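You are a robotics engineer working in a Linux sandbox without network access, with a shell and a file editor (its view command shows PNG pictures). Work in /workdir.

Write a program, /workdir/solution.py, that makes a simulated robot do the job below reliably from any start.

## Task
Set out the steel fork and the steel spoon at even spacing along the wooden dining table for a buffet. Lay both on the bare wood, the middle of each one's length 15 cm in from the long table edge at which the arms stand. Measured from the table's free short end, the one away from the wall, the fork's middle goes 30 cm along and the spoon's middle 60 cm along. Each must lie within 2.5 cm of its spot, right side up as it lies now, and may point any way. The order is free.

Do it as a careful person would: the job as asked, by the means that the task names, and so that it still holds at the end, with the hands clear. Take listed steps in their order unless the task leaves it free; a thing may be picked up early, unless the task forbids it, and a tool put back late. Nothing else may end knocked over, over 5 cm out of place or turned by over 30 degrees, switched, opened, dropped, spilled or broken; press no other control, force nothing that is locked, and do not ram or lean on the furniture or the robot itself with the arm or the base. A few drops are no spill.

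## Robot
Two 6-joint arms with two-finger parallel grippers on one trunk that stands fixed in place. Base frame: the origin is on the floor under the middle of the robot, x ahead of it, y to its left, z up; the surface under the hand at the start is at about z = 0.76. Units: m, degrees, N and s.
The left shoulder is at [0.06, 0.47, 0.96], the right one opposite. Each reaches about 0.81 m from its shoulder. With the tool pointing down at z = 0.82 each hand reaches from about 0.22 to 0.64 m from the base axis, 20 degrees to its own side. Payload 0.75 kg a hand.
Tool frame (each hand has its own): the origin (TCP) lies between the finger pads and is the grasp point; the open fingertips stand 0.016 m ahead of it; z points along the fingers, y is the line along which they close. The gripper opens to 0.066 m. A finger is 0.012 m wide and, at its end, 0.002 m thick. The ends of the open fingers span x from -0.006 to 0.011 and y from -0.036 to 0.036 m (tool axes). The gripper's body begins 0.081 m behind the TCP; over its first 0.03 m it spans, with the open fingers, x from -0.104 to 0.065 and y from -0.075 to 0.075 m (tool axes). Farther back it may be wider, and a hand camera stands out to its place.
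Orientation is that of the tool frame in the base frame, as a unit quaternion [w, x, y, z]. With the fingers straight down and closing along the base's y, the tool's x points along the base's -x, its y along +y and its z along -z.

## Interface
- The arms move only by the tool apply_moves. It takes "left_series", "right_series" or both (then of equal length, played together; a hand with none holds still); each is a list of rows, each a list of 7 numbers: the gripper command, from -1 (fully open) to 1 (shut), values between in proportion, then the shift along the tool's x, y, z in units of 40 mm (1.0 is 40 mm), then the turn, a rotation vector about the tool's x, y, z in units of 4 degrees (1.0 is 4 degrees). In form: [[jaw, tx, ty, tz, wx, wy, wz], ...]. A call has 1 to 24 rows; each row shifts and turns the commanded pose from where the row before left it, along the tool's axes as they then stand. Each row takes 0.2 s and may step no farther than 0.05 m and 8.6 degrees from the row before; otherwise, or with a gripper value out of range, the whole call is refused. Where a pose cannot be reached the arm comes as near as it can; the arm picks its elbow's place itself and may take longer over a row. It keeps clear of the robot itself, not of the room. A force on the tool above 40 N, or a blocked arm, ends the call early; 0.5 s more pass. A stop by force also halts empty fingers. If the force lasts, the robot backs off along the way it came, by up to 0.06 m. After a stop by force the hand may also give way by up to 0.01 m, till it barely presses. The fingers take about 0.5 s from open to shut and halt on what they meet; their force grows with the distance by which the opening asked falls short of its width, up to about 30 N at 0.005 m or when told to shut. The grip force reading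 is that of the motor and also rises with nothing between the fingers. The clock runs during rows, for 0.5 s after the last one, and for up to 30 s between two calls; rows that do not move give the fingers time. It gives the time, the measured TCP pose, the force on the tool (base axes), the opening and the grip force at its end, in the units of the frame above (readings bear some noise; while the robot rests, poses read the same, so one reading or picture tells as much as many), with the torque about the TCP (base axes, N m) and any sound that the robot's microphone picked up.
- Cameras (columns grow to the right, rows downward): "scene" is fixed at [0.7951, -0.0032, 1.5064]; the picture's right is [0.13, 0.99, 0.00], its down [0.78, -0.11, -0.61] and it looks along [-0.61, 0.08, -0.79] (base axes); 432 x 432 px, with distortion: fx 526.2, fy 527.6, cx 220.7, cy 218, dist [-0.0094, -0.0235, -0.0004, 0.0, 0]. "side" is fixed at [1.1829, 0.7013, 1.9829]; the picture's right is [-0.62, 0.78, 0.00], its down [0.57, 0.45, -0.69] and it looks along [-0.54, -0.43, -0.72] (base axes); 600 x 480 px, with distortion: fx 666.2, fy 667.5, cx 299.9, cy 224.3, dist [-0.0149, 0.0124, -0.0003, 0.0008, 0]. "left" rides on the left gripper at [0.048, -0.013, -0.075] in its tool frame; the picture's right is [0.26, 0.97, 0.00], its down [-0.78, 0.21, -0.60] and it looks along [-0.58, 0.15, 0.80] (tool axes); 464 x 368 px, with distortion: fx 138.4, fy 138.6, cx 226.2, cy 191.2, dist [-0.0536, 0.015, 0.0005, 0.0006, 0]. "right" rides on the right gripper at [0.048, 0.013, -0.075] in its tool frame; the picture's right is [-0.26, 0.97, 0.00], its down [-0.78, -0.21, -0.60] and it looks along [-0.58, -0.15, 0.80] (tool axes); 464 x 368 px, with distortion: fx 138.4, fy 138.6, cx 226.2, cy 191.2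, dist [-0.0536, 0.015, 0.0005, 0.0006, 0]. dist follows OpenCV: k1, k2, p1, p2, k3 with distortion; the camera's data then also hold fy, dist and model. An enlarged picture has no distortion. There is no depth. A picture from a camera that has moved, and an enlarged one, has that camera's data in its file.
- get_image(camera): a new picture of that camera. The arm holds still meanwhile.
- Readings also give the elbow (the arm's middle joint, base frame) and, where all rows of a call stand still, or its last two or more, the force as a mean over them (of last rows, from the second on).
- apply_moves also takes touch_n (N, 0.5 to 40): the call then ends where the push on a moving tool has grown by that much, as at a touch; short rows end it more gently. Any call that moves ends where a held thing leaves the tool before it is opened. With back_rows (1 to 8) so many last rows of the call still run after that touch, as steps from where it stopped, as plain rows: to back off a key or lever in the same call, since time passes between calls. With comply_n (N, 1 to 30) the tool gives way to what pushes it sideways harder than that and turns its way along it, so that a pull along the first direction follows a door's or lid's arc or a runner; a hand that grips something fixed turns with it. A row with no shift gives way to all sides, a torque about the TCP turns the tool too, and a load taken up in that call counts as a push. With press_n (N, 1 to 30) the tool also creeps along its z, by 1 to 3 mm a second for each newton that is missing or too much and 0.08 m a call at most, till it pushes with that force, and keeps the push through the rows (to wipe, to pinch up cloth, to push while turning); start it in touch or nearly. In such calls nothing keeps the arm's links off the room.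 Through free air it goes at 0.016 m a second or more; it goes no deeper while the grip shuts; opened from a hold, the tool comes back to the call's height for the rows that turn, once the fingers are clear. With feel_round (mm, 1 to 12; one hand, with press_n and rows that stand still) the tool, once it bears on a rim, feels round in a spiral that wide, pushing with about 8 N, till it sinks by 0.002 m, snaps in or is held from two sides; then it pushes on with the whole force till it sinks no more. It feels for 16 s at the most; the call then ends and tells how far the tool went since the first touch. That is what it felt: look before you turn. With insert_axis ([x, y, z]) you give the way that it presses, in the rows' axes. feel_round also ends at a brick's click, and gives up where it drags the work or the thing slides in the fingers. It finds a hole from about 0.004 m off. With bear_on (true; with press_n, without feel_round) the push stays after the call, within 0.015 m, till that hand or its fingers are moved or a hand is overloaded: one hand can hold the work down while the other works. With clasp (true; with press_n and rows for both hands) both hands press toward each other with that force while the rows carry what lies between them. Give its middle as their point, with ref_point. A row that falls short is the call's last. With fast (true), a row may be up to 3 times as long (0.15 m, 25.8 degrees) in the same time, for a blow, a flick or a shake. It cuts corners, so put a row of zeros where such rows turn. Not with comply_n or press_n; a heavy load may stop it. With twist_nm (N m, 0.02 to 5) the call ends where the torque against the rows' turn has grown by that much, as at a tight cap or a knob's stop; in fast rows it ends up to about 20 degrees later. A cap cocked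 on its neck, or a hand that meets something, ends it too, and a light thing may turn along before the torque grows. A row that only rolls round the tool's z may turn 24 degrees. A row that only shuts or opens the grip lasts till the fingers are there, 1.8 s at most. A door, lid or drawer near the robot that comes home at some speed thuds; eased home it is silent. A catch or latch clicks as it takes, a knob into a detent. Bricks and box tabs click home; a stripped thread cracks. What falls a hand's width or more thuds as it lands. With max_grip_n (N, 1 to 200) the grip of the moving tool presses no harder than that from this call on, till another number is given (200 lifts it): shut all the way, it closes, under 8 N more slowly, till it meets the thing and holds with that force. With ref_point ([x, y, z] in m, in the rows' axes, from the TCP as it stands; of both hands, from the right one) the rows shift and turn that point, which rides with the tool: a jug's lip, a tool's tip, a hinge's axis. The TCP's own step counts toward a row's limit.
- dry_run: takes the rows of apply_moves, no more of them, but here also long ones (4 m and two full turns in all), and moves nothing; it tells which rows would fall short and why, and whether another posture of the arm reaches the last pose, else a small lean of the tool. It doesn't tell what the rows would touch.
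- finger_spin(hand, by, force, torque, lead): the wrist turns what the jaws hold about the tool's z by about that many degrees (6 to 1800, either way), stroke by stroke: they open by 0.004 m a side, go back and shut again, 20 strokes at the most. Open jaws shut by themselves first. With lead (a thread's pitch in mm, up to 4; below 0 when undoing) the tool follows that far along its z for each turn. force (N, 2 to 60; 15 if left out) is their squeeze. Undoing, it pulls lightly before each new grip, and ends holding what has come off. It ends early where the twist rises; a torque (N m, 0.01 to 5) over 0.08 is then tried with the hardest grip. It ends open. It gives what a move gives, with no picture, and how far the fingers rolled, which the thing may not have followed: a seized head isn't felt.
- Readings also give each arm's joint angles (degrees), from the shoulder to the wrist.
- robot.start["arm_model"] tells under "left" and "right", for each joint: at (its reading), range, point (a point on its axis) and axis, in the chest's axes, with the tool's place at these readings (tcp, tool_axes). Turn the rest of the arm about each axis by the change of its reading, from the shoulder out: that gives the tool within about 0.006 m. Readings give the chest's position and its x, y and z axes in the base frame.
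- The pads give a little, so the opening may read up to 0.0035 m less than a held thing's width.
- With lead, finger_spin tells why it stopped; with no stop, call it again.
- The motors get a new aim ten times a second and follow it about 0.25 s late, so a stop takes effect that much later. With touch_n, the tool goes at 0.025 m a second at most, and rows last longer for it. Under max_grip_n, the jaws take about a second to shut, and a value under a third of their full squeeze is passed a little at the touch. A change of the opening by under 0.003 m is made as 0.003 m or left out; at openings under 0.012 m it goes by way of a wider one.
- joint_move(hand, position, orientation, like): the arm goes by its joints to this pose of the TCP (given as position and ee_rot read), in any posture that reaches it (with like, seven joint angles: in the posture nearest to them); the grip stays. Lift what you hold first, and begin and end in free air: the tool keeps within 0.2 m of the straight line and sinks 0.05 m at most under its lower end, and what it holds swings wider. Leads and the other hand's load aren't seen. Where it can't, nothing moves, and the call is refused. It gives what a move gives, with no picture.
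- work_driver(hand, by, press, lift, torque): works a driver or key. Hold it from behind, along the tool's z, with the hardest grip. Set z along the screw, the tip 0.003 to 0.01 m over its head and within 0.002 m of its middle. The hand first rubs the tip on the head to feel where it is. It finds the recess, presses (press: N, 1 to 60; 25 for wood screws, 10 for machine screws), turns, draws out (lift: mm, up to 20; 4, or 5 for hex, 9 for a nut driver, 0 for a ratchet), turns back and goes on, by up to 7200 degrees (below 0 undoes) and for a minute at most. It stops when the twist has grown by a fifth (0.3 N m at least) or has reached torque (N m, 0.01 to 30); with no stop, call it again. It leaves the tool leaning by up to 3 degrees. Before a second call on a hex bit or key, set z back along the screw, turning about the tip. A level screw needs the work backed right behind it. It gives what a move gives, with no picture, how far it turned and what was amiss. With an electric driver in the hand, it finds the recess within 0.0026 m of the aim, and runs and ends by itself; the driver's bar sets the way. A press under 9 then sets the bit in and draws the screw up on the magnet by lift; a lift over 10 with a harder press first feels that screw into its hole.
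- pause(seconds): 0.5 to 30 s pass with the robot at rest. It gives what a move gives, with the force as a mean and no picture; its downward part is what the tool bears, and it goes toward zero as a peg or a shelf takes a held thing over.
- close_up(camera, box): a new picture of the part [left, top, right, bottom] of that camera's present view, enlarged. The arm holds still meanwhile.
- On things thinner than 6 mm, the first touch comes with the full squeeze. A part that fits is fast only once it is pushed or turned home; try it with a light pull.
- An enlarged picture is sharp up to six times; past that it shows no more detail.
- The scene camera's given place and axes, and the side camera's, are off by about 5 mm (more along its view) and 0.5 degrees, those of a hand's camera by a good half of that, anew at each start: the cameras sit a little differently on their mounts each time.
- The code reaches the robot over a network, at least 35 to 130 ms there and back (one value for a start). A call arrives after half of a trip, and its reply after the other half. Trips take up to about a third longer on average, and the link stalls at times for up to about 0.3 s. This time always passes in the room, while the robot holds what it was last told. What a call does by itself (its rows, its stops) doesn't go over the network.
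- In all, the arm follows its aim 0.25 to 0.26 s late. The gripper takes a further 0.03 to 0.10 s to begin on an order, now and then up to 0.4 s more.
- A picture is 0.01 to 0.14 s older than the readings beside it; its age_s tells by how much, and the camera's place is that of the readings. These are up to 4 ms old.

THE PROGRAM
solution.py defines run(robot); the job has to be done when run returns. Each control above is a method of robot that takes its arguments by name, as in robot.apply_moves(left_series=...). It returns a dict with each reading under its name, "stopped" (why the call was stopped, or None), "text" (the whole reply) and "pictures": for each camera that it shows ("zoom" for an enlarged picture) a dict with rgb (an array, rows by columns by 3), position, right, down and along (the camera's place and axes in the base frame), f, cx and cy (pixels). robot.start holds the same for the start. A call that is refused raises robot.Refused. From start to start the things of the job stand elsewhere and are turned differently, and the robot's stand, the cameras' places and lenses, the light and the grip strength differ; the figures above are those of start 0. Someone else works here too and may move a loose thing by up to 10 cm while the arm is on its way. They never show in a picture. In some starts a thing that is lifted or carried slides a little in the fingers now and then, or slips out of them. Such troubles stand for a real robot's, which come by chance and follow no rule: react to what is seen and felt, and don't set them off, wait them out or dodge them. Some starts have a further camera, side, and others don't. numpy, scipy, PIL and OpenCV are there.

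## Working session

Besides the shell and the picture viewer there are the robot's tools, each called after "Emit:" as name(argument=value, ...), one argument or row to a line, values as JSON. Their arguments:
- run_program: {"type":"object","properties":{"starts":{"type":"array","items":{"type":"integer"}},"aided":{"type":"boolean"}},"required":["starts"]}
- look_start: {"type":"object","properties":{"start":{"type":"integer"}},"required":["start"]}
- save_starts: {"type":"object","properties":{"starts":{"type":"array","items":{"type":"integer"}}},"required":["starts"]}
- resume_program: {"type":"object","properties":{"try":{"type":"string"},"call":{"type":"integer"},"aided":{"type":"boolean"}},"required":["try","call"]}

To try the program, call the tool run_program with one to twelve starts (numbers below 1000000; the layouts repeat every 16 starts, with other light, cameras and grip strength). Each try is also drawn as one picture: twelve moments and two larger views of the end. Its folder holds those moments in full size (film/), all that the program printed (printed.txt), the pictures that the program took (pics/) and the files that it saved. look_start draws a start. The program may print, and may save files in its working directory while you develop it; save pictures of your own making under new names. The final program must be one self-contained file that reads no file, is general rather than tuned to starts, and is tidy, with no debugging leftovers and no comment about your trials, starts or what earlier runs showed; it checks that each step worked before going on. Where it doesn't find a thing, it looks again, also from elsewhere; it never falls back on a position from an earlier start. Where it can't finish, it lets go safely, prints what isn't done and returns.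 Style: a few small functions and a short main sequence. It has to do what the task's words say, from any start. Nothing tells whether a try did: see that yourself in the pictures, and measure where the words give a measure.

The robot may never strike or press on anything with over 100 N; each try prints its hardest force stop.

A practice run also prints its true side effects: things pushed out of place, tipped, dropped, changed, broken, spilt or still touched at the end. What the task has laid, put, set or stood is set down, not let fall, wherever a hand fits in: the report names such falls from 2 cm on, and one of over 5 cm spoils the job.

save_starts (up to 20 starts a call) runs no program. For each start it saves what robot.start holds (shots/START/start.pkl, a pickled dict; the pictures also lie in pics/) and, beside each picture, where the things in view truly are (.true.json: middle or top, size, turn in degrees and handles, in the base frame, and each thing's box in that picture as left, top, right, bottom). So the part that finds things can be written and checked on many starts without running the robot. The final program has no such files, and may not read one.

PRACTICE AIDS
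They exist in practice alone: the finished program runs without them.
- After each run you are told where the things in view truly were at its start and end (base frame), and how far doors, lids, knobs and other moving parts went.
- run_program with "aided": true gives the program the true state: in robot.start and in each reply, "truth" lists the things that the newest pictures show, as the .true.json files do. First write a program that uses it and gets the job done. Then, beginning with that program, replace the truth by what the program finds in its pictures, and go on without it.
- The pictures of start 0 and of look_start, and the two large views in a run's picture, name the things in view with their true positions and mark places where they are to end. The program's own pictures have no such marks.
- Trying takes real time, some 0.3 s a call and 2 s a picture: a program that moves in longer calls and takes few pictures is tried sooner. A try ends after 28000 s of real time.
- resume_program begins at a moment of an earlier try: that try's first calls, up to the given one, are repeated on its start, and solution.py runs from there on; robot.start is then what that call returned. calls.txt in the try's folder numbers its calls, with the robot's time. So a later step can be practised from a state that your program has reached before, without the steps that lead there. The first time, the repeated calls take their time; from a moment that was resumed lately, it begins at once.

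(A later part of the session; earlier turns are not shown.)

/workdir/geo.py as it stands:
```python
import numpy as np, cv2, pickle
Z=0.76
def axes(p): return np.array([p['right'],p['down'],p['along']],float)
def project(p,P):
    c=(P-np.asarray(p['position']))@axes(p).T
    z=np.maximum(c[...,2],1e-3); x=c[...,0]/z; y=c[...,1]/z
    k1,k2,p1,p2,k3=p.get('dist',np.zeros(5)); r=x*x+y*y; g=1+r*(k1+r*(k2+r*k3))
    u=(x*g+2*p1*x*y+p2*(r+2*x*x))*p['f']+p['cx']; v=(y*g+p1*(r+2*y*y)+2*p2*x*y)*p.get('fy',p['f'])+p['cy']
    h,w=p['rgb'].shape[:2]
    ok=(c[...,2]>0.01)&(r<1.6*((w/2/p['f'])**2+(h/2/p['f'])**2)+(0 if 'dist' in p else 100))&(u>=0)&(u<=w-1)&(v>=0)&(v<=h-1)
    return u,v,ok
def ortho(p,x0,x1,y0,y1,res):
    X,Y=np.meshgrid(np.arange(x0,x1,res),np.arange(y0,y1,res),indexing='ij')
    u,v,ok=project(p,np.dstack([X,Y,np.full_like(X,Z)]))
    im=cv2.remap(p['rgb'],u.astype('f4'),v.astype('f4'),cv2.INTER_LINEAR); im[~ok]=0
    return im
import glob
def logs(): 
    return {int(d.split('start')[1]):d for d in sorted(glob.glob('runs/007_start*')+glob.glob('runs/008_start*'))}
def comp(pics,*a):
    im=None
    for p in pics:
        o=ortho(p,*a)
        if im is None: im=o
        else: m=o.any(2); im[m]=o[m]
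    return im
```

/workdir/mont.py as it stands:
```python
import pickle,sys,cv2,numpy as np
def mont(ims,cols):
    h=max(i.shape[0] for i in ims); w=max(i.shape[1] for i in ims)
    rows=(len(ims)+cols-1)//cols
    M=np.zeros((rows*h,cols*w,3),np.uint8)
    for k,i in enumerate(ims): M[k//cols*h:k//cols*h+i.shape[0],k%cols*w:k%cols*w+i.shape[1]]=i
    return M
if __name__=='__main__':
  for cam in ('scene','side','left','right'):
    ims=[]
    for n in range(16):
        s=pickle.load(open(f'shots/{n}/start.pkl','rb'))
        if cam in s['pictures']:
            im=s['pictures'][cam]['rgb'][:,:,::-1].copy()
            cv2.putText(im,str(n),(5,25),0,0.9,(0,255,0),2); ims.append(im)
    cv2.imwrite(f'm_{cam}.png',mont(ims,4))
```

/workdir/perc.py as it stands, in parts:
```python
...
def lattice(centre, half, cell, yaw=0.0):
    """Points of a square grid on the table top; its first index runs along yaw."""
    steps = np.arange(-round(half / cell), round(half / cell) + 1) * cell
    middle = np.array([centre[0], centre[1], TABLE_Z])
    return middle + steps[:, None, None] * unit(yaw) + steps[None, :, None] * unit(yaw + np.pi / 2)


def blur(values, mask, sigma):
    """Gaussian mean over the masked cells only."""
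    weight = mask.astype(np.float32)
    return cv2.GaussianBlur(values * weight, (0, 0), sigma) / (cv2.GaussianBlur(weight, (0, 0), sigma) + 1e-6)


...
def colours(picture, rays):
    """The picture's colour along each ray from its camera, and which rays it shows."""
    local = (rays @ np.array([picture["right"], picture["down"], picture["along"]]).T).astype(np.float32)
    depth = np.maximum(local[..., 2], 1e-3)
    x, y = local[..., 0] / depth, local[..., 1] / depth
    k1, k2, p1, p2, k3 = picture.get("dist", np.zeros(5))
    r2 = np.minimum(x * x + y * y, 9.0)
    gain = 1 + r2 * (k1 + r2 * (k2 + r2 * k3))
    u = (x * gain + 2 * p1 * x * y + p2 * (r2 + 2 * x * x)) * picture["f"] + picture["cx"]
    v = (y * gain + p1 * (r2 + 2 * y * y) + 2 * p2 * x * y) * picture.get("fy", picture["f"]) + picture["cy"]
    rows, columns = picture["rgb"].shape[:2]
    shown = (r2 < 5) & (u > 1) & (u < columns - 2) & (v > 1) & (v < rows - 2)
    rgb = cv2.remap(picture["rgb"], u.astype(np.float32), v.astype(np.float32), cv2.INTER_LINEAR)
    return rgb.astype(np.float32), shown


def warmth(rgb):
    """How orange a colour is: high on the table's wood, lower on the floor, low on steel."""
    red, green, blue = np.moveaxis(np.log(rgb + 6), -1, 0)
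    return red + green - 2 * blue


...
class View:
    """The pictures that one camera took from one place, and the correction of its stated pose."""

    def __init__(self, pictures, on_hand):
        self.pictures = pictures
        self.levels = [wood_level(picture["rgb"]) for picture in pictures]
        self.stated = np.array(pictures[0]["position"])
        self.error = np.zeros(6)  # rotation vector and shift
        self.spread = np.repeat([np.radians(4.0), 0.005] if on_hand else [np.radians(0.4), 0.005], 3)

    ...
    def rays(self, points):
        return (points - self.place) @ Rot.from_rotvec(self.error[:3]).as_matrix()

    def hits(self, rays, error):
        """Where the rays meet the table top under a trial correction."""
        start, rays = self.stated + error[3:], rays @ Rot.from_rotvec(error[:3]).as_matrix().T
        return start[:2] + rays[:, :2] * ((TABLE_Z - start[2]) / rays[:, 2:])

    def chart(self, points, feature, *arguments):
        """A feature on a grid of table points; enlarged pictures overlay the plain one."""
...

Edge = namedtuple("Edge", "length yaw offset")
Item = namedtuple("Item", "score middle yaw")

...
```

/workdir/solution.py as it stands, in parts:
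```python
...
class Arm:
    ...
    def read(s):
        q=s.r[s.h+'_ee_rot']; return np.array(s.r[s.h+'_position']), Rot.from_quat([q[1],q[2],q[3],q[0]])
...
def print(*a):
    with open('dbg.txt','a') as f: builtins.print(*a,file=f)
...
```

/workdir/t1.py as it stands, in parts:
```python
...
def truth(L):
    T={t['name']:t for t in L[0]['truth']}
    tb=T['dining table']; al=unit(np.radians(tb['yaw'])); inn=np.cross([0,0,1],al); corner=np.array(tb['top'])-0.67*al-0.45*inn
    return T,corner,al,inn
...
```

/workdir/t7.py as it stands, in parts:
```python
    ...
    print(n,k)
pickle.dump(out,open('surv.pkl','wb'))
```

View /workdir/m_scene.png

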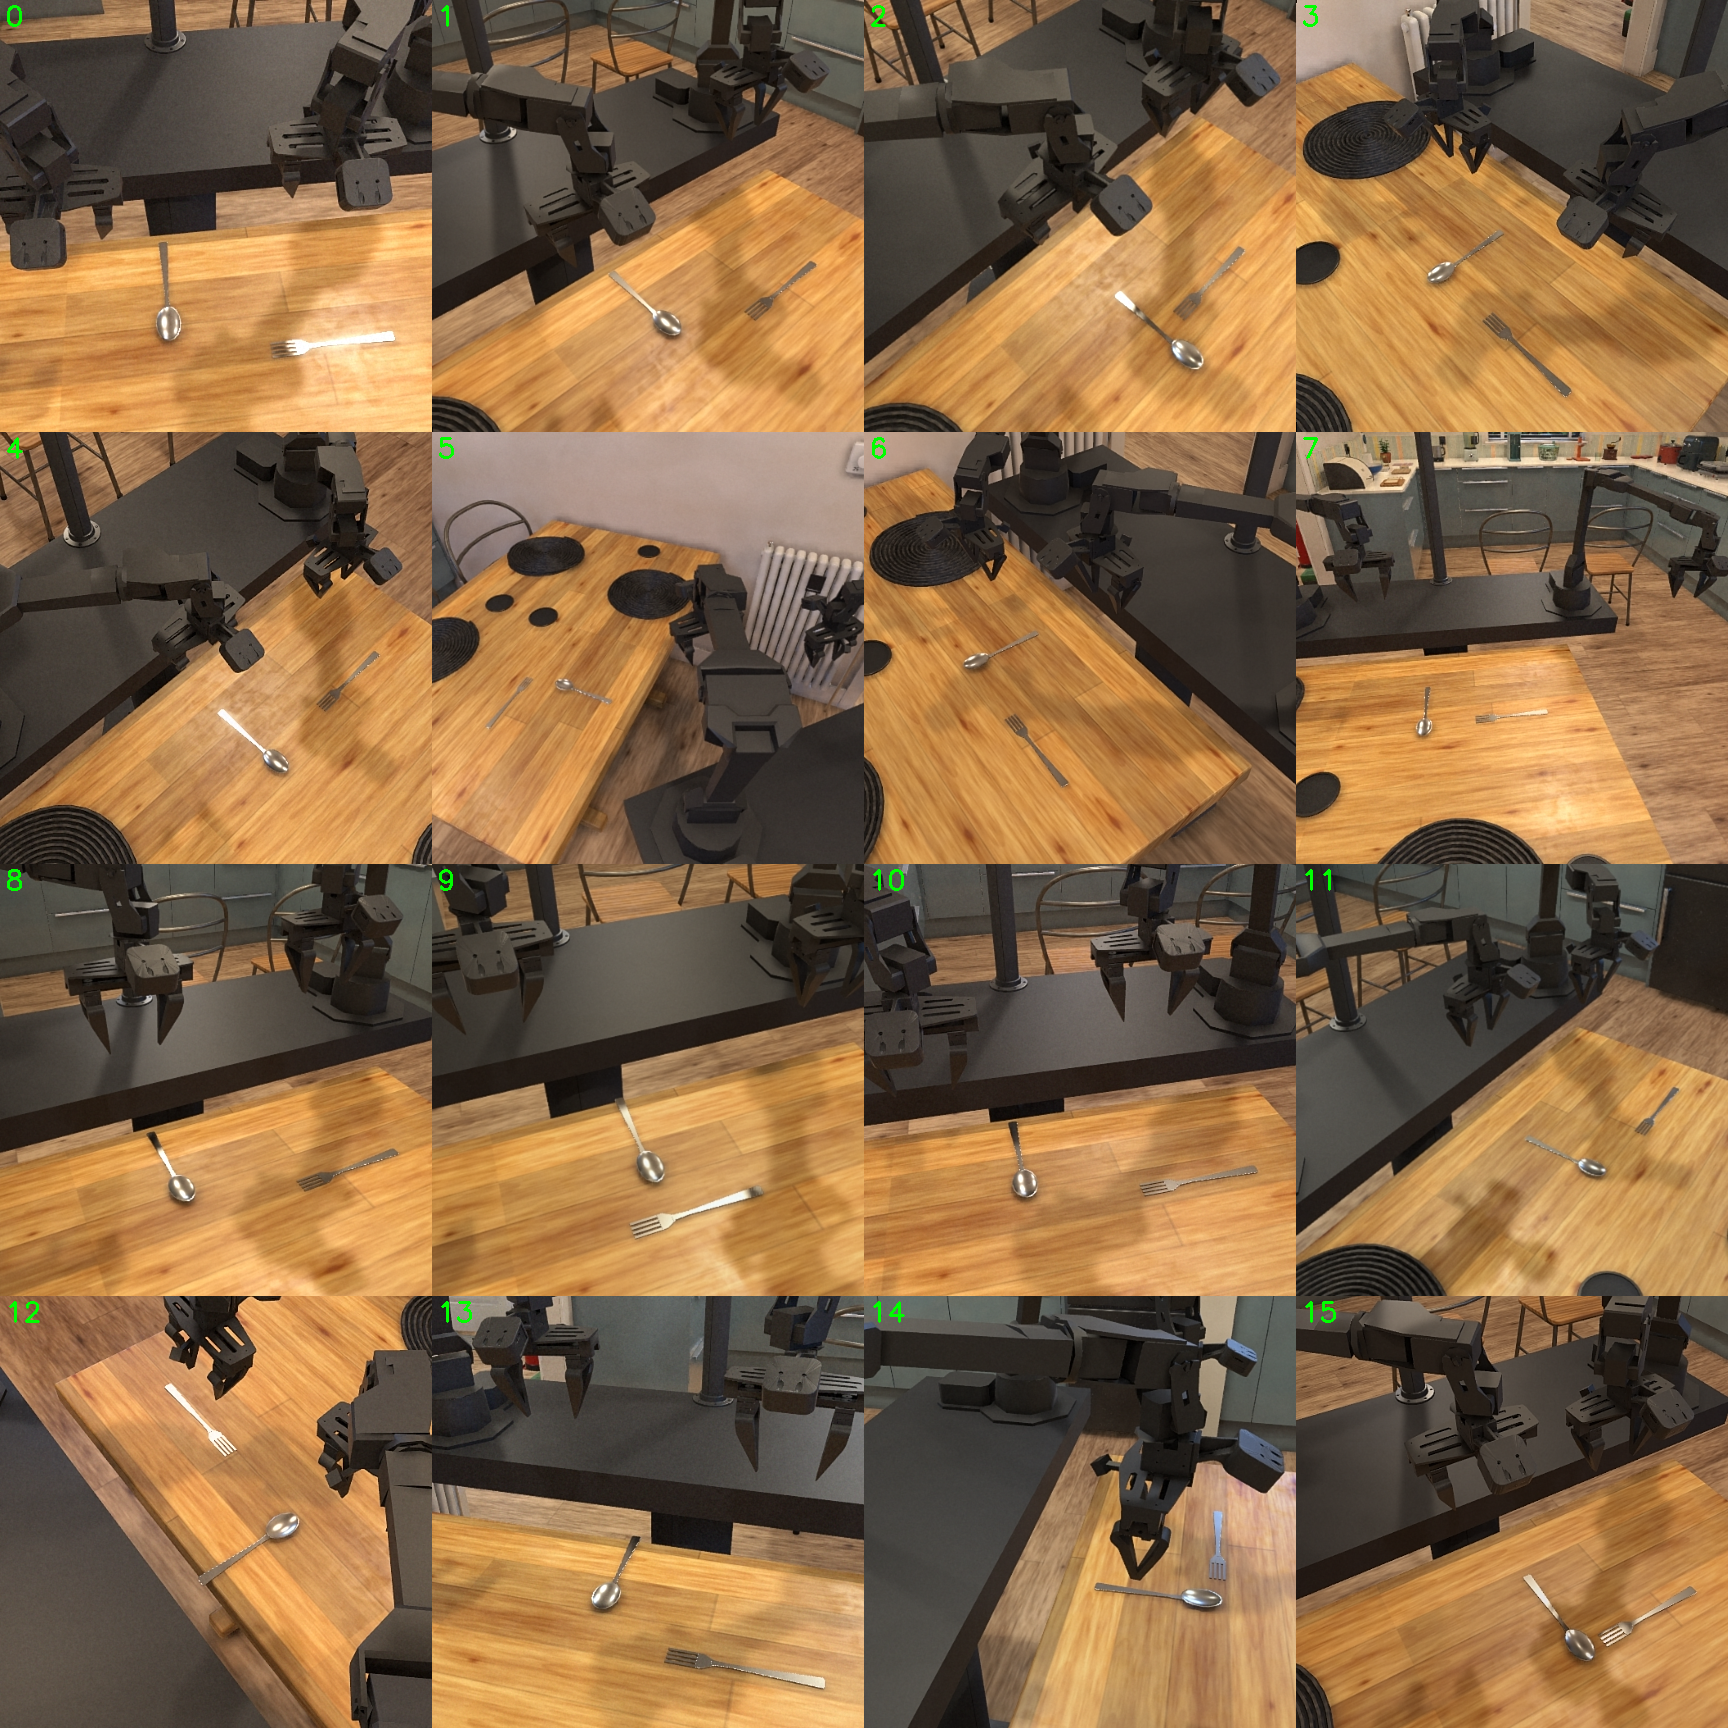

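```bash
cd /workdir && cat > t8.py <<'EOF'
from t1 import *
from mont import mont
S=pickle.load(open('surv.pkl','rb'))
def ground(rgb, shown, level, cell):
    share, red = warmth(rgb) / level, rgb[..., 0]
    top = shown & (red > 90) & (share > 0.72)
    rest = shown & (red > 55) & ~top
    floor = rest & (blur(share, rest, 0.03 / cell) > 0.42)
    return top.astype(int) - floor, shown
ims=[]
for n,s in S.items():
    T,corner,al,inn=s['truth']
    pts=lattice(corner+0.4*al+0.2*inn,0.7,0.005,np.arctan2(inn[1],inn[0]))
    for vs in (s['hands'][:1],s['hands']+s['fixed']):
        e=sum(v.chart(pts,ground,0.005)[0] for v in vs)/len(vs)
        ims.append(np.dstack([128+127*e]*3).astype('u1')[::-1,::-1].copy())
        cv2.putText(ims[-1],str(n),(5,25),0,0.9,(0,255,0),2)
cv2.imwrite('v.png',mont(ims,6))
EOF
python3 t8.py; python3 - <<'EOF'
import json,os
print({tuple(t['top'][2:]) for n in os.listdir('/workdir/shots') for t in json.load(open(f'/workdir/shots/{n}/pics/000_scene.true.json'))['things'] if t['name']=='dining table'})
print(open('/workdir/shots/0/pics/000_scene.true.json').read()[:1500])
EOF
```

```text
{(0.76,)}
{"time_s": 0.0, "things": [{"name": "fork", "centre": [0.485, 0.207, 0.762], "size": [0.19, 0.024, 0.004], "yaw": -90.0, "tilt": 0, "foot_top_z": [0.76, 0.763], "box": [270, 331, 395, 358]}, {"name": "dining table", "top": [0.7, -0.2, 0.76], "size": [1.24, 0.8], "yaw": -90.0}, {"name": "spoon", "centre": [0.361, -0.038, 0.764], "size": [0.185, 0.036, 0.008], "yaw": 0.0, "tilt": 0, "foot_top_z": [0.76, 0.767], "box": [156, 242, 181, 341]}, {"name": "coaster", "centre": [0.72, -0.2, 0.763], "size": [0.104, 0.101, 0.007], "yaw": -90.0, "tilt": 0, "foot_top_z": [0.76, 0.767]}, {"name": "place mat", "centre": [0.43, -0.48, 0.764], "size": [0.33, 0.337, 0.008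], "yaw": -90.0, "tilt": 0, "foot_top_z": [0.76, 0.768]}]}
```

View /workdir/v.png

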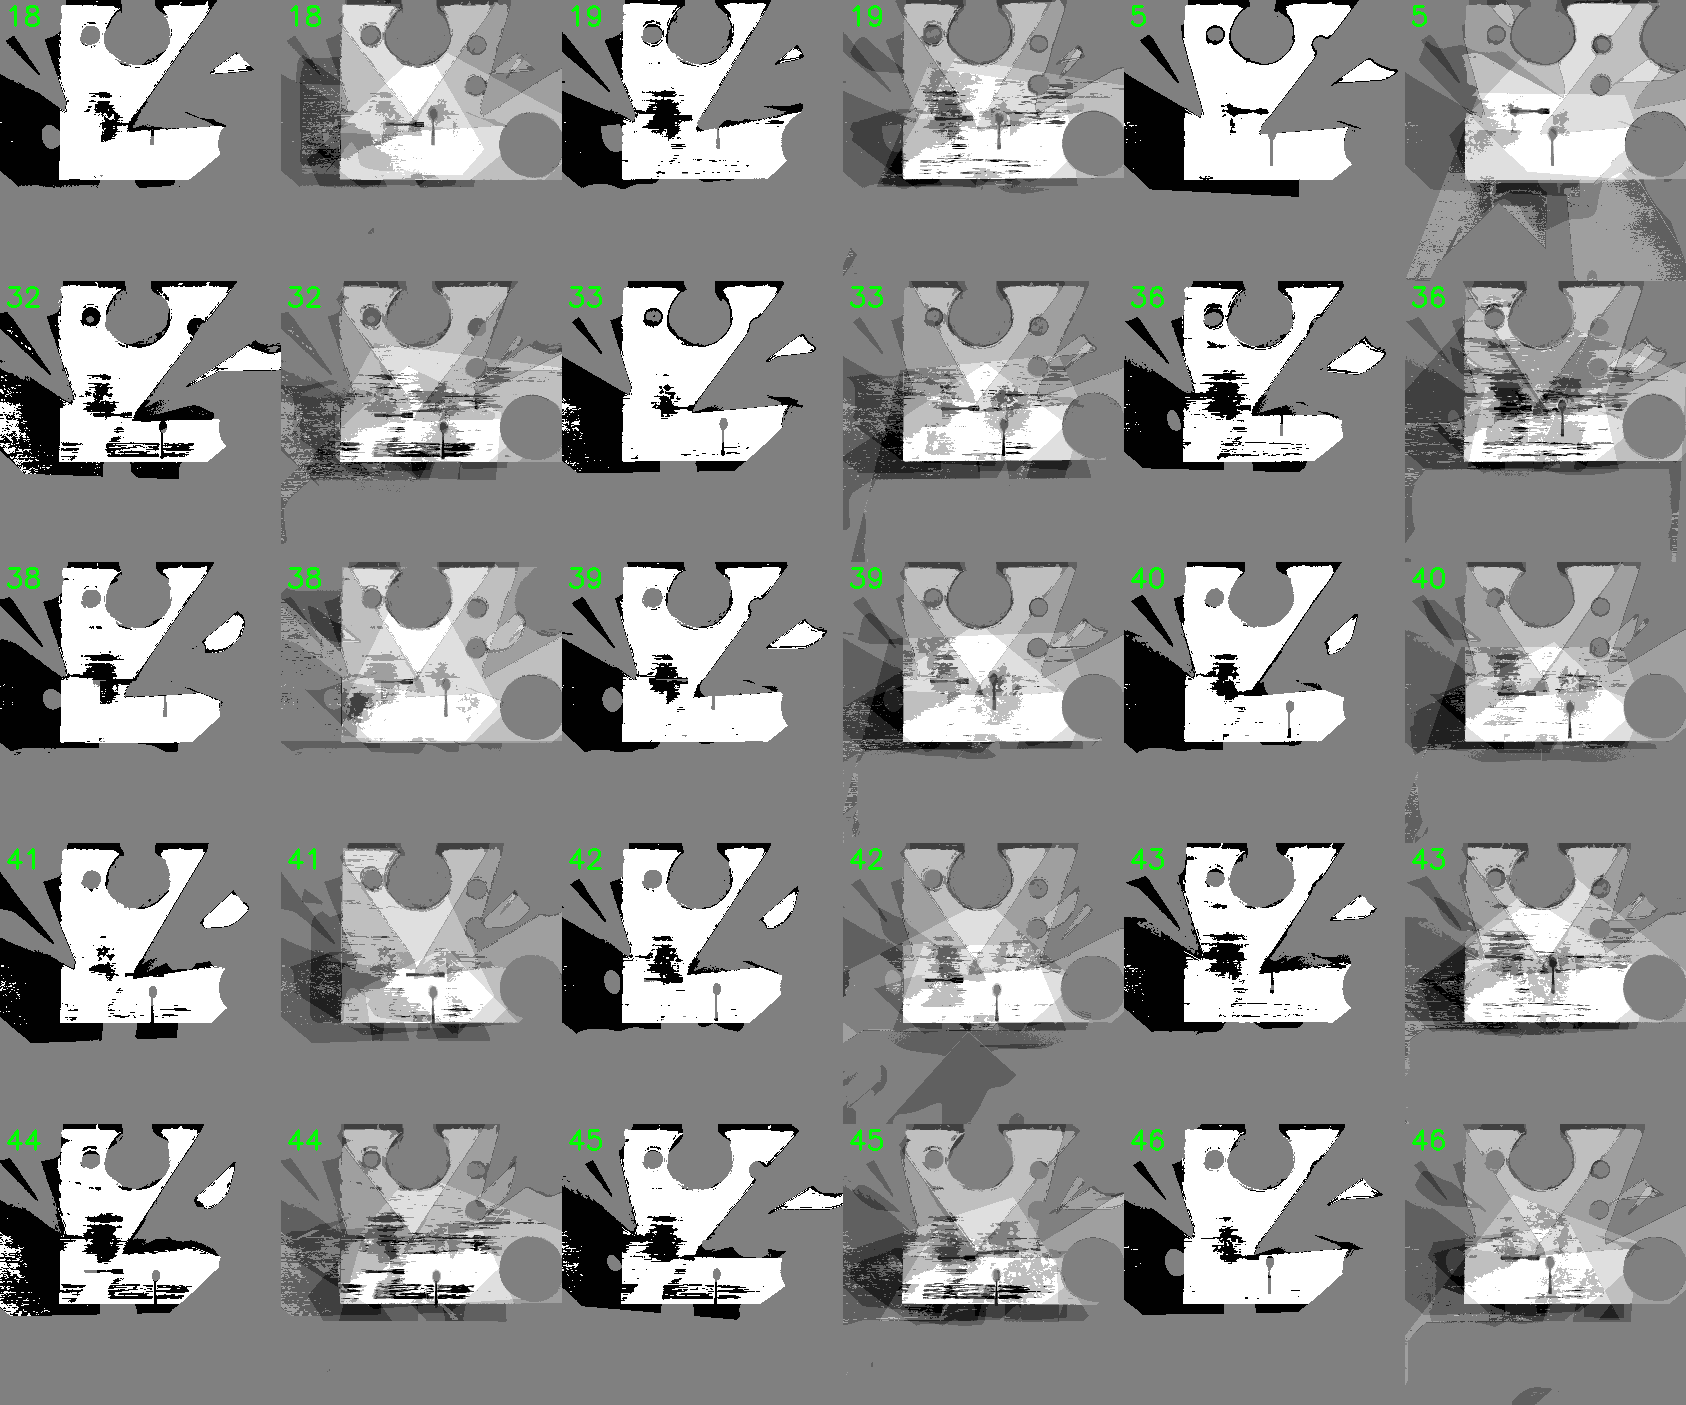

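```bash
cd /workdir && cat > t9.py <<'EOF'
from t1 import *
from mont import mont
S=pickle.load(open('surv.pkl','rb'))
ims=[]
def rgbf(rgb,shown,level): return rgb,shown[...,None]
for n in (32,44,45,36,5,38):
    s=S[n];T,corner,al,inn=s['truth']
    pts=lattice(corner+0.25*al+0.15*inn,0.5,0.003,np.arctan2(inn[1],inn[0]))
    v=s['hands'][0]
    rgb=np.float32(v.chart(pts,rgbf)[0]); rgb0=colours(v.pictures[0],v.rays(pts))[0]
    ims.append(rgb[::-1,::-1,::-1].astype('u1'))
    b=cv2.GaussianBlur(rgb0,(0,0),1.5)
    ims.append(np.dstack([np.clip(warmth(b)/v.levels[0]*255,0,255)]*3)[::-1,::-1].astype('u1'))
    hue=(b[...,1]-b[...,2])/(b[...,0]-b[...,2]+1)
    ims.append(np.dstack([np.clip((hue-0.2)*2*255,0,255)]*3)[::-1,::-1].astype('u1'))
    y=(b[...,1]-b[...,2])
    ims.append(np.dstack([np.clip(y*2.5,0,255)]*3)[::-1,::-1].astype('u1'))
    print(n,v.levels)
cv2.imwrite('v.png',mont(ims,4))
EOF
python3 t9.py
```

```text
32 [np.float32(1.7699919), np.float32(1.7589235), np.float32(1.5523176)]
44 [np.float32(1.5984402), np.float32(1.6562824), np.float32(1.4)]
45 [np.float32(1.5600611), np.float32(1.5528078), np.float32(1.4)]
36 [np.float32(1.6379042), np.float32(1.6443596), np.float32(1.5416851)]
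5 [np.float32(1.5933027), np.float32(1.7318993), np.float32(1.4476128)]
38 [np.float32(1.6138), np.float32(1.7566203), np.float32(1.5761995)]
```

View /workdir/v.png

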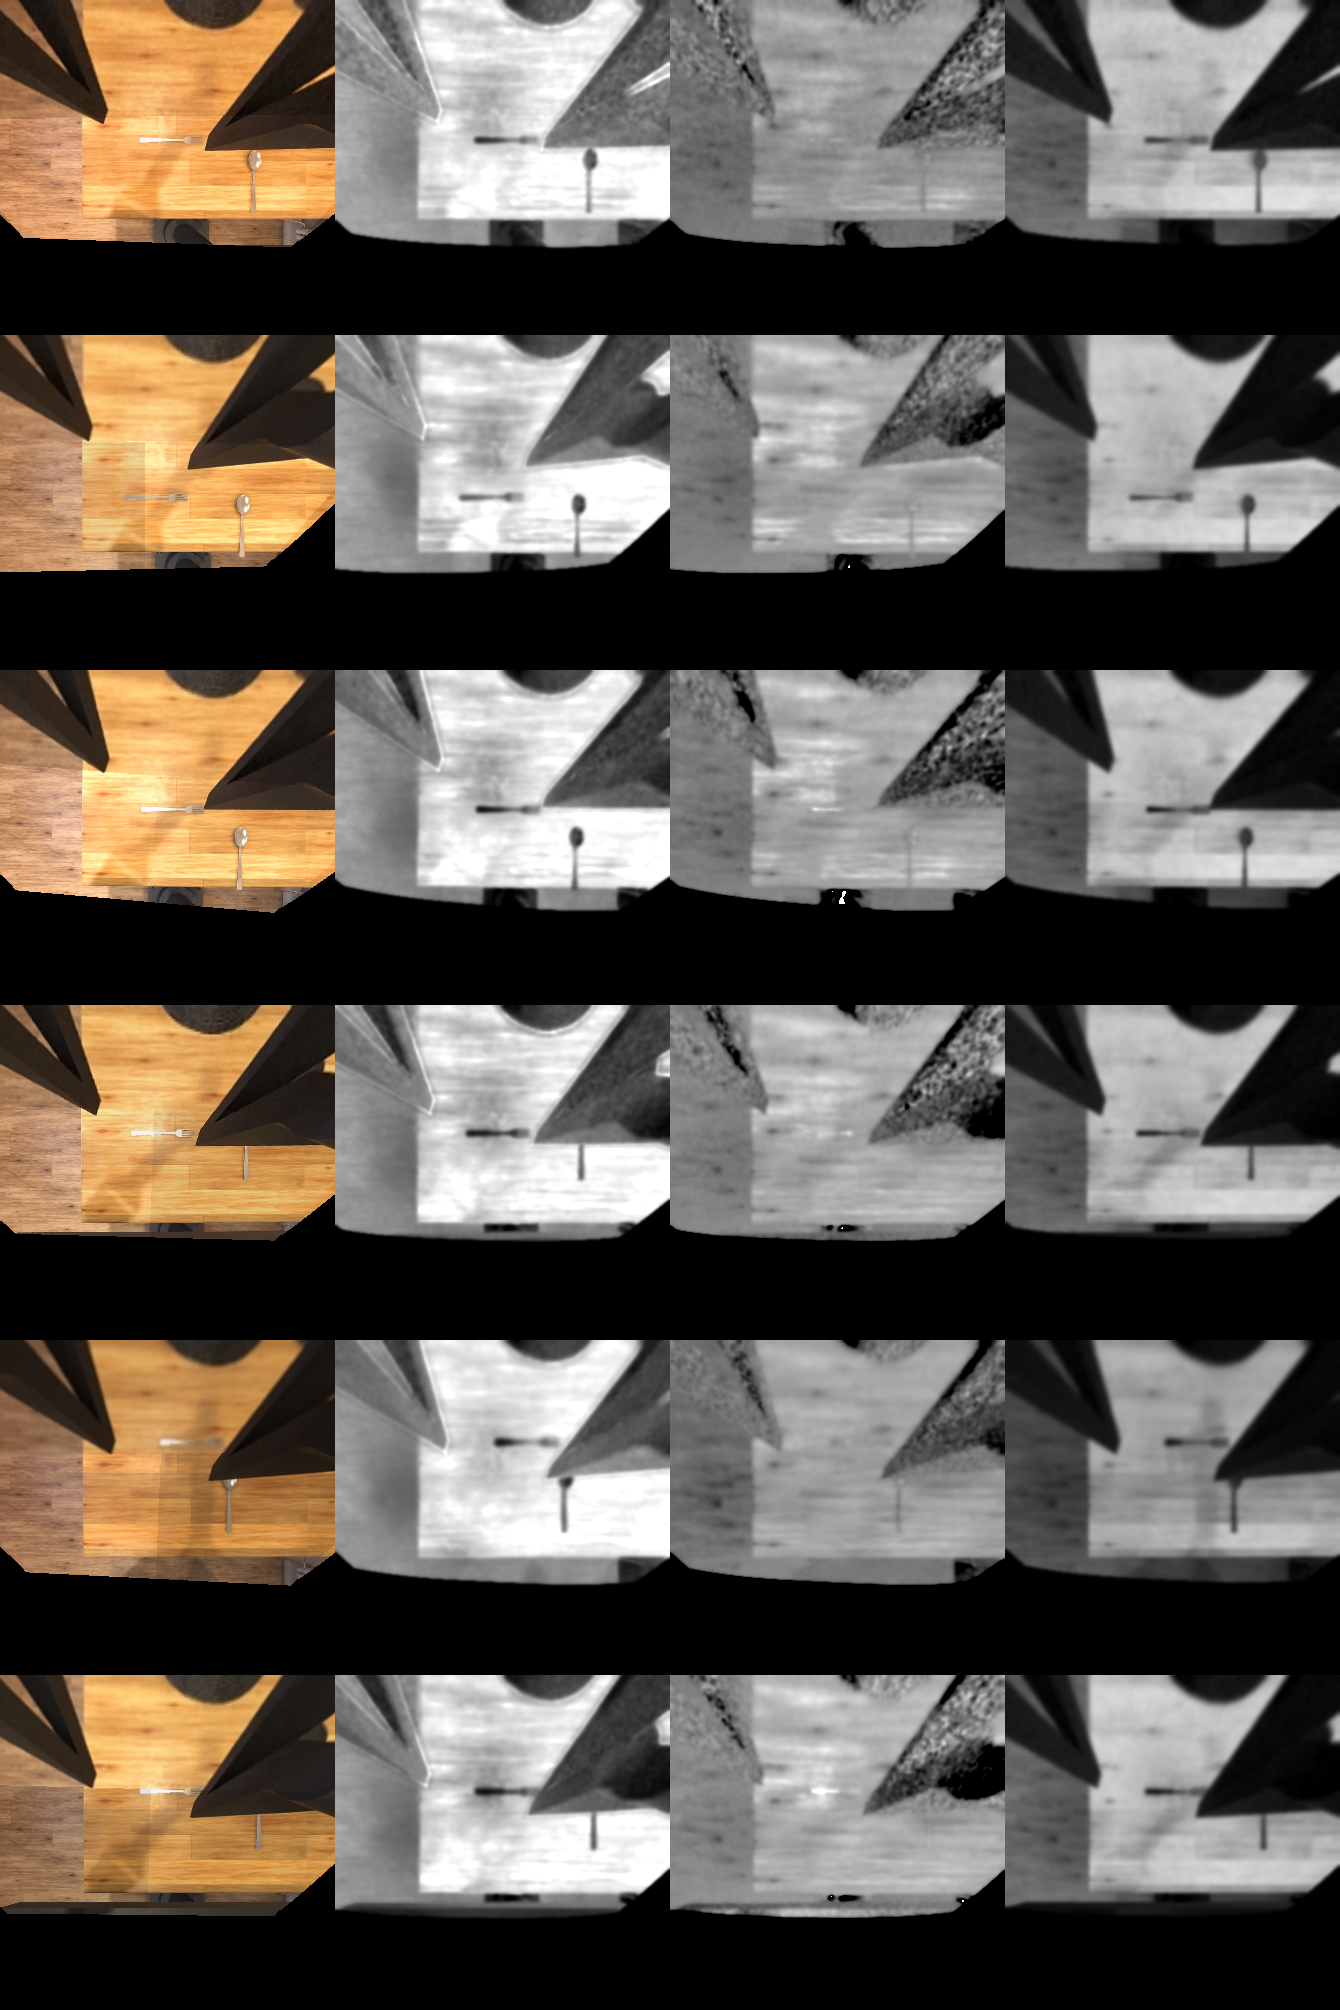

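```bash
cd /workdir && cat > t10.py <<'EOF'
from t1 import *
import json,os
S=pickle.load(open('surv.pkl','rb'))
def chart(self, points):
    rays = self.rays(points)
    rgb, shown = colours(self.pictures[0], rays)
    for zoom in self.pictures[1:]:
        sharp, inside = colours(zoom, rays)
        inside &= shown
        if inside.any():
            rgb[inside] = sharp[inside] * rgb[inside].mean(0) / (sharp[inside].mean(0) + 1e-3)
    return rgb, shown
def level(p):
    rgb=p['rgb'].reshape(-1,3).astype('f4'); y=rgb[:,1]-rgb[:,2]; l=np.percentile(y,95); m=y>=l
    return l,l/np.median(rgb[m,0])
R={}
def add(kind,v,corner,al,inn):
    pts=lattice(corner+0.4*al+0.2*inn,0.7,0.005); rgb,sh=chart(v,pts); a=(pts-corner)@al; i=(pts-corner)@inn
    l,q=level(v.pictures[0]); y=(rgb[...,1]-rgb[...,2])/l; lit=sh&(rgb[...,0]>70)
    top=lit&(a>0.04)&(a<0.75)&(i>0.04)&(i<0.4); fl=lit&(a<-0.1)&(a>-0.3)&(i>0)&(i<0.6); nr=lit&(i<-0.05)&(i>-0.15)&(a>0)&(a<0.8)
    f=lambda m,p: np.percentile(y[m],p) if m.sum()>100 else np.full(len(p),np.nan)
    R.setdefault(kind,[]).append(np.r_[l,q,f(top,[5,20,50]),f(fl,[10,50,90]),f(nr,[50,90])])
for n,s in S.items():
    T,corner,al,inn=s['truth']
    for v in s['hands']: add('survey',v,corner,al,inn)
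    add('scenez',s['fixed'][0],corner,al,inn); add('sidez',s['fixed'][1],corner,al,inn)
for n in os.listdir('shots'):
    s=pickle.load(open(f'shots/{n}/start.pkl','rb'))
    T,corner,al,inn=truth([dict(truth=json.load(open(f'shots/{n}/pics/000_scene.true.json'))['things'])])
    for c,p in s['pictures'].items(): add(c+('5' if int(n)%16==5 else ''),View([p],False),corner,al,inn)
np.set_printoptions(precision=2)
print('level q | top 5 20 50 | floor 10 50 90 | near 50 90')
for k,r in R.items(): print(k,len(r)); print(np.nanpercentile(r,[0,50,100],axis=0))
EOF
python3 t10.py 2>&1 | grep -v -i warn
```

```text
  return fnb._ureduce(a,
level q | top 5 20 50 | floor 10 50 90 | near 50 90
survey 30
[[65.    0.31  0.37  0.67  0.84  0.01  0.13  0.2   0.09  0.11]
 [77.5   0.33  0.57  0.77  0.88  0.33  0.42  0.49  0.15  0.19]
 [86.    0.35  0.7   0.83  0.91  0.4   0.48  0.55  0.39  0.58]]
scenez 15
[[67.    0.31  0.31  0.63  0.8   0.12  0.24  0.42 -0.08  0.02]
 [76.    0.33  0.66  0.77  0.88  0.42  0.48  0.51  0.14  0.39]
 [85.    0.35  0.73  0.81  0.91  0.48  0.53  0.56  0.54  0.59]]
sidez 15
[[70.    0.3   0.31  0.63  0.8   0.12  0.28  0.39  0.    0.05]
 [77.    0.33  0.69  0.79  0.87  0.41  0.48  0.53  0.15  0.18]
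 [86.    0.35  0.75  0.86  0.92  0.5   0.54  0.59  0.51  0.61]]
scene 45
[[61.    0.28  0.13  0.46  0.65 -0.38  0.11  0.36 -0.15 -0.03]
 [75.    0.32  0.63  0.75  0.86  0.38  0.45  0.49  0.13  0.17]
 [87.    0.36  0.69  0.8   0.91  0.46  0.51  0.56  0.51  0.59]]
right 45
[[65.    0.31  0.1   0.52  0.76 -0.05  0.04  0.08  0.12  0.18]
 [74.    0.32  0.38  0.65  0.82 -0.04  0.05  0.09  0.29  0.35]
 [86.    0.34  0.48  0.72  0.88 -0.02  0.06  0.1   0.33  0.38]]
left 45
[[ 61.     0.31   0.17   0.65   0.77   0.07   0.12   0.37   0.07   0.09]
 [ 80.     0.34   0.52   0.74   0.85   0.31   0.43   0.47   0.23   0.32]
 [103.     0.4    0.64   1.04   1.11   0.38   0.48   0.53   0.52   0.56]]
side 45
[[ 62.     0.29   0.12   0.21   0.73   0.22   0.28   0.32   0.     0.04]
 [ 77.     0.34   0.62   0.75   0.87   0.38   0.47   0.51   0.12   0.27]
 [108.     0.42   0.73   0.83   0.92   0.48   0.52   0.58   0.48   0.56]]
scene5 6
[[69.    0.3   0.63  0.73  0.86  0.21  0.39  0.44  0.28  0.39]
 [75.    0.32  0.68  0.78  0.91  0.42  0.44  0.49  0.45  0.52]
 [91.    0.36  0.7   0.81  0.94  0.44  0.51  0.56  0.5   0.57]]
right5 6
[[38.    0.21 -0.3   0.05  0.18   nan   nan   nan  0.68  0.9 ]
 [41.5   0.21 -0.2   0.1   0.98   nan   nan   nan  0.76  0.96]
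 [49.    0.22 -0.03  0.18  1.49   nan   nan   nan  0.82  1.  ]]
left5 6
[[64.    0.3   0.59  0.81  0.94  0.3   0.33  0.38  0.29  0.42]
 [71.5   0.31  0.67  0.85  0.99  0.36  0.43  0.48  0.34  0.43]
 [86.    0.34  0.72  0.86  1.03  0.38  0.45  0.5   0.36  0.45]]
side5 6
[[63.    0.28 -0.06  0.31  0.6   0.1   0.15  0.48  0.33  0.43]
 [75.    0.32  0.67  0.76  0.87  0.28  0.37  0.49  0.45  0.53]
 [90.    0.35  0.69  0.78  0.9   0.42  0.46  0.5   0.51  0.57]]
```

```bash
cd /workdir && cp perc.py perc_old.py && cat > p2.py <<'EOF'
import itertools
from collections import namedtuple

import cv2
import numpy as np
from scipy.ndimage import map_coordinates
from scipy.optimize import least_squares, minimize
from scipy.spatial.transform import Rotation as Rot

TABLE_Z = 0.76
UP = np.array([0.0, 0.0, 1.0])
OUTLINES = {  # stations from the handle's end to the tip, and the half width at each (m)
    "fork": ([-0.095, 0.017, 0.036, 0.048, 0.095], [0.008, 0.0035, 0.004, 0.012, 0.012]),
    "spoon": ([-0.093, 0.012, 0.035, 0.04, 0.05, 0.064, 0.078, 0.088, 0.093],
              [0.0075, 0.0035, 0.004, 0.011, 0.016, 0.018, 0.016, 0.01, 0.002]),
}
Edge = namedtuple("Edge", "length yaw offset")
Item = namedtuple("Item", "score middle yaw")


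def unit(angle):
    return np.array([np.cos(angle), np.sin(angle), 0.0])


def lattice(centre, half, cell, yaw=0.0):
    """Points of a square grid on the table top; its first index runs along yaw."""
    steps = np.arange(-round(half / cell), round(half / cell) + 1) * cell
    middle = np.array([centre[0], centre[1], TABLE_Z])
    return middle + steps[:, None, None] * unit(yaw) + steps[None, :, None] * unit(yaw + np.pi / 2)


def blur(values, mask, sigma):
    """Gaussian mean over the masked cells only."""
    weight = mask.astype(np.float32)
    return cv2.GaussianBlur(values * weight, (0, 0), sigma) / (cv2.GaussianBlur(weight, (0, 0), sigma) + 1e-6)


def morph(mask, operation, radius):
    size = 2 * max(1, round(radius)) + 1
    disc = cv2.getStructuringElement(cv2.MORPH_ELLIPSE, (size, size))
    return cv2.morphologyEx(mask.astype(np.uint8), operation, disc) > 0


def colours(picture, rays):
    """The picture's colour along each ray from its camera, and which rays it shows."""
    local = (rays @ np.array([picture["right"], picture["down"], picture["along"]]).T).astype(np.float32)
    depth = np.maximum(local[..., 2], 1e-3)
    x, y = local[..., 0] / depth, local[..., 1] / depth
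    k1, k2, p1, p2, k3 = picture.get("dist", np.zeros(5))
    r2 = np.minimum(x * x + y * y, 9.0)
    gain = 1 + r2 * (k1 + r2 * (k2 + r2 * k3))
    u = (x * gain + 2 * p1 * x * y + p2 * (r2 + 2 * x * x)) * picture["f"] + picture["cx"]
    v = (y * gain + p1 * (r2 + 2 * y * y) + 2 * p2 * x * y) * picture.get("fy", picture["f"]) + picture["cy"]
    rows, columns = picture["rgb"].shape[:2]
    shown = (r2 < 5) & (u > 1) & (u < columns - 2) & (v > 1) & (v < rows - 2)
    rgb = cv2.remap(picture["rgb"], u.astype(np.float32), v.astype(np.float32), cv2.INTER_LINEAR)
    return rgb.astype(np.float32) * shown[..., None], shown

MIX=0.5
class View:
    """The pictures that one camera took from one place, and the correction of its stated pose."""

    def __init__(self, pictures, on_hand):
        self.pictures = pictures
        plain = pictures[0]["rgb"].astype(float)
        self.wood_yellow = float(np.clip(np.percentile(plain[..., 1] - plain[..., 2], 95), 60, 90))
        self.stated = np.array(pictures[0]["position"])
        self.error = np.zeros(6)  # rotation vector and shift
        self.spread = np.repeat([np.radians(4.0), 0.005] if on_hand else [np.radians(0.4), 0.005], 3)

    @property
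    def place(self):
        return self.stated + self.error[3:]

    def rays(self, points):
        return (points - self.place) @ Rot.from_rotvec(self.error[:3]).as_matrix()

    def hits(self, rays, error):
        """Where the rays meet the table top under a trial correction."""
        start, rays = self.stated + error[3:], rays @ Rot.from_rotvec(error[:3]).as_matrix().T
        return start[:2] + rays[:, :2] * ((TABLE_Z - start[2]) / rays[:, 2:])

    def chart(self, points):
        """Colour and woodiness at table points: about 0.9 on the top, 0.5 on the floor, less on all else."""
        rays = self.rays(points)
        rgb, shown = colours(self.pictures[0], rays)
        for enlarged in self.pictures[1:]:
            sharp, inside = colours(enlarged, rays)
            inside &= shown
            rgb[inside] = sharp[inside] * rgb[inside].sum(0) / (sharp[inside].sum(0) + 1)
        yellow = (rgb[..., 1] - rgb[..., 2]) / self.wood_yellow
        return rgb, yellow * (3.3 * self.wood_yellow / (rgb[..., 0] + 30)) ** MIX
EOF
cat > t11.py <<'EOF'
import p2,pickle,sys,numpy as np
from p2 import *
from t1 import truth
from geo import logs
S=pickle.load(open('surv.pkl','rb'))
def conv(v):
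    w=View(v.pictures,v.spread[0]>0.02); w.error=v.error.copy(); return w
np.set_printoptions(precision=2,suppress=True,linewidth=200)
if __name__=='__main__':
 for mix in (0,0.5,1):
  p2.MIX=mix; R=[]
  for n,s in S.items():
    T,corner,al,inn=s['truth']
    for v in map(conv,s['hands']+s['fixed']):
        pts=lattice(corner+0.4*al+0.2*inn,0.7,0.005); rgb,y=v.chart(pts); a=(pts-corner)@al; i=(pts-corner)@inn
        lit=morph(rgb[...,0]>75,cv2.MORPH_ERODE,3)
        for t in (T.get('fork'),T.get('spoon')):
            if t:
                d=pts-t['centre']; u=unit(np.radians(t['yaw'])); lit&=~((abs(d@u)<0.11)&(abs(d@np.cross(UP,u))<0.03))
        top=lit&(a>0.04)&(a<0.75)&(i>0.04)&(i<0.4); fl=lit&(a<-0.1)&(a>-0.3)&(i>0)&(i<0.6)
        f=lambda m,p: np.percentile(y[m],p) if m.sum()>300 else np.full(len(p),np.nan)
        R.append(np.r_[f(top,[2,10,50]),f(fl,[10,50,90,98])])
  print(mix); print(np.nanpercentile(R,[0,10,50,90,100],axis=0))
EOF
python3 t11.py
```

```text
0
[[0.22 0.42 0.8  0.01 0.14 0.17 0.2 ]
 [0.4  0.62 0.85 0.13 0.2  0.37 0.46]
 [0.67 0.74 0.88 0.37 0.44 0.5  0.52]
 [0.73 0.79 0.91 0.45 0.49 0.55 0.57]
 [0.77 0.82 0.93 0.5  0.54 0.59 0.61]]
0.5
[[0.23 0.45 0.79 0.02 0.21 0.24 0.28]
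 [0.44 0.65 0.86 0.19 0.28 0.44 0.52]
 [0.72 0.8  0.9  0.44 0.51 0.56 0.57]
 [0.8  0.85 0.94 0.53 0.56 0.6  0.62]
 [0.84 0.89 0.96 0.57 0.6  0.63 0.64]]
1
[[0.24 0.49 0.8  0.03 0.3  0.34 0.41]
 [0.47 0.67 0.86 0.28 0.4  0.53 0.59]
 [0.75 0.81 0.92 0.51 0.59 0.63 0.65]
 [0.84 0.9  0.98 0.61 0.64 0.68 0.7 ]
 [0.93 0.95 1.   0.64 0.66 0.69 0.72]]
```

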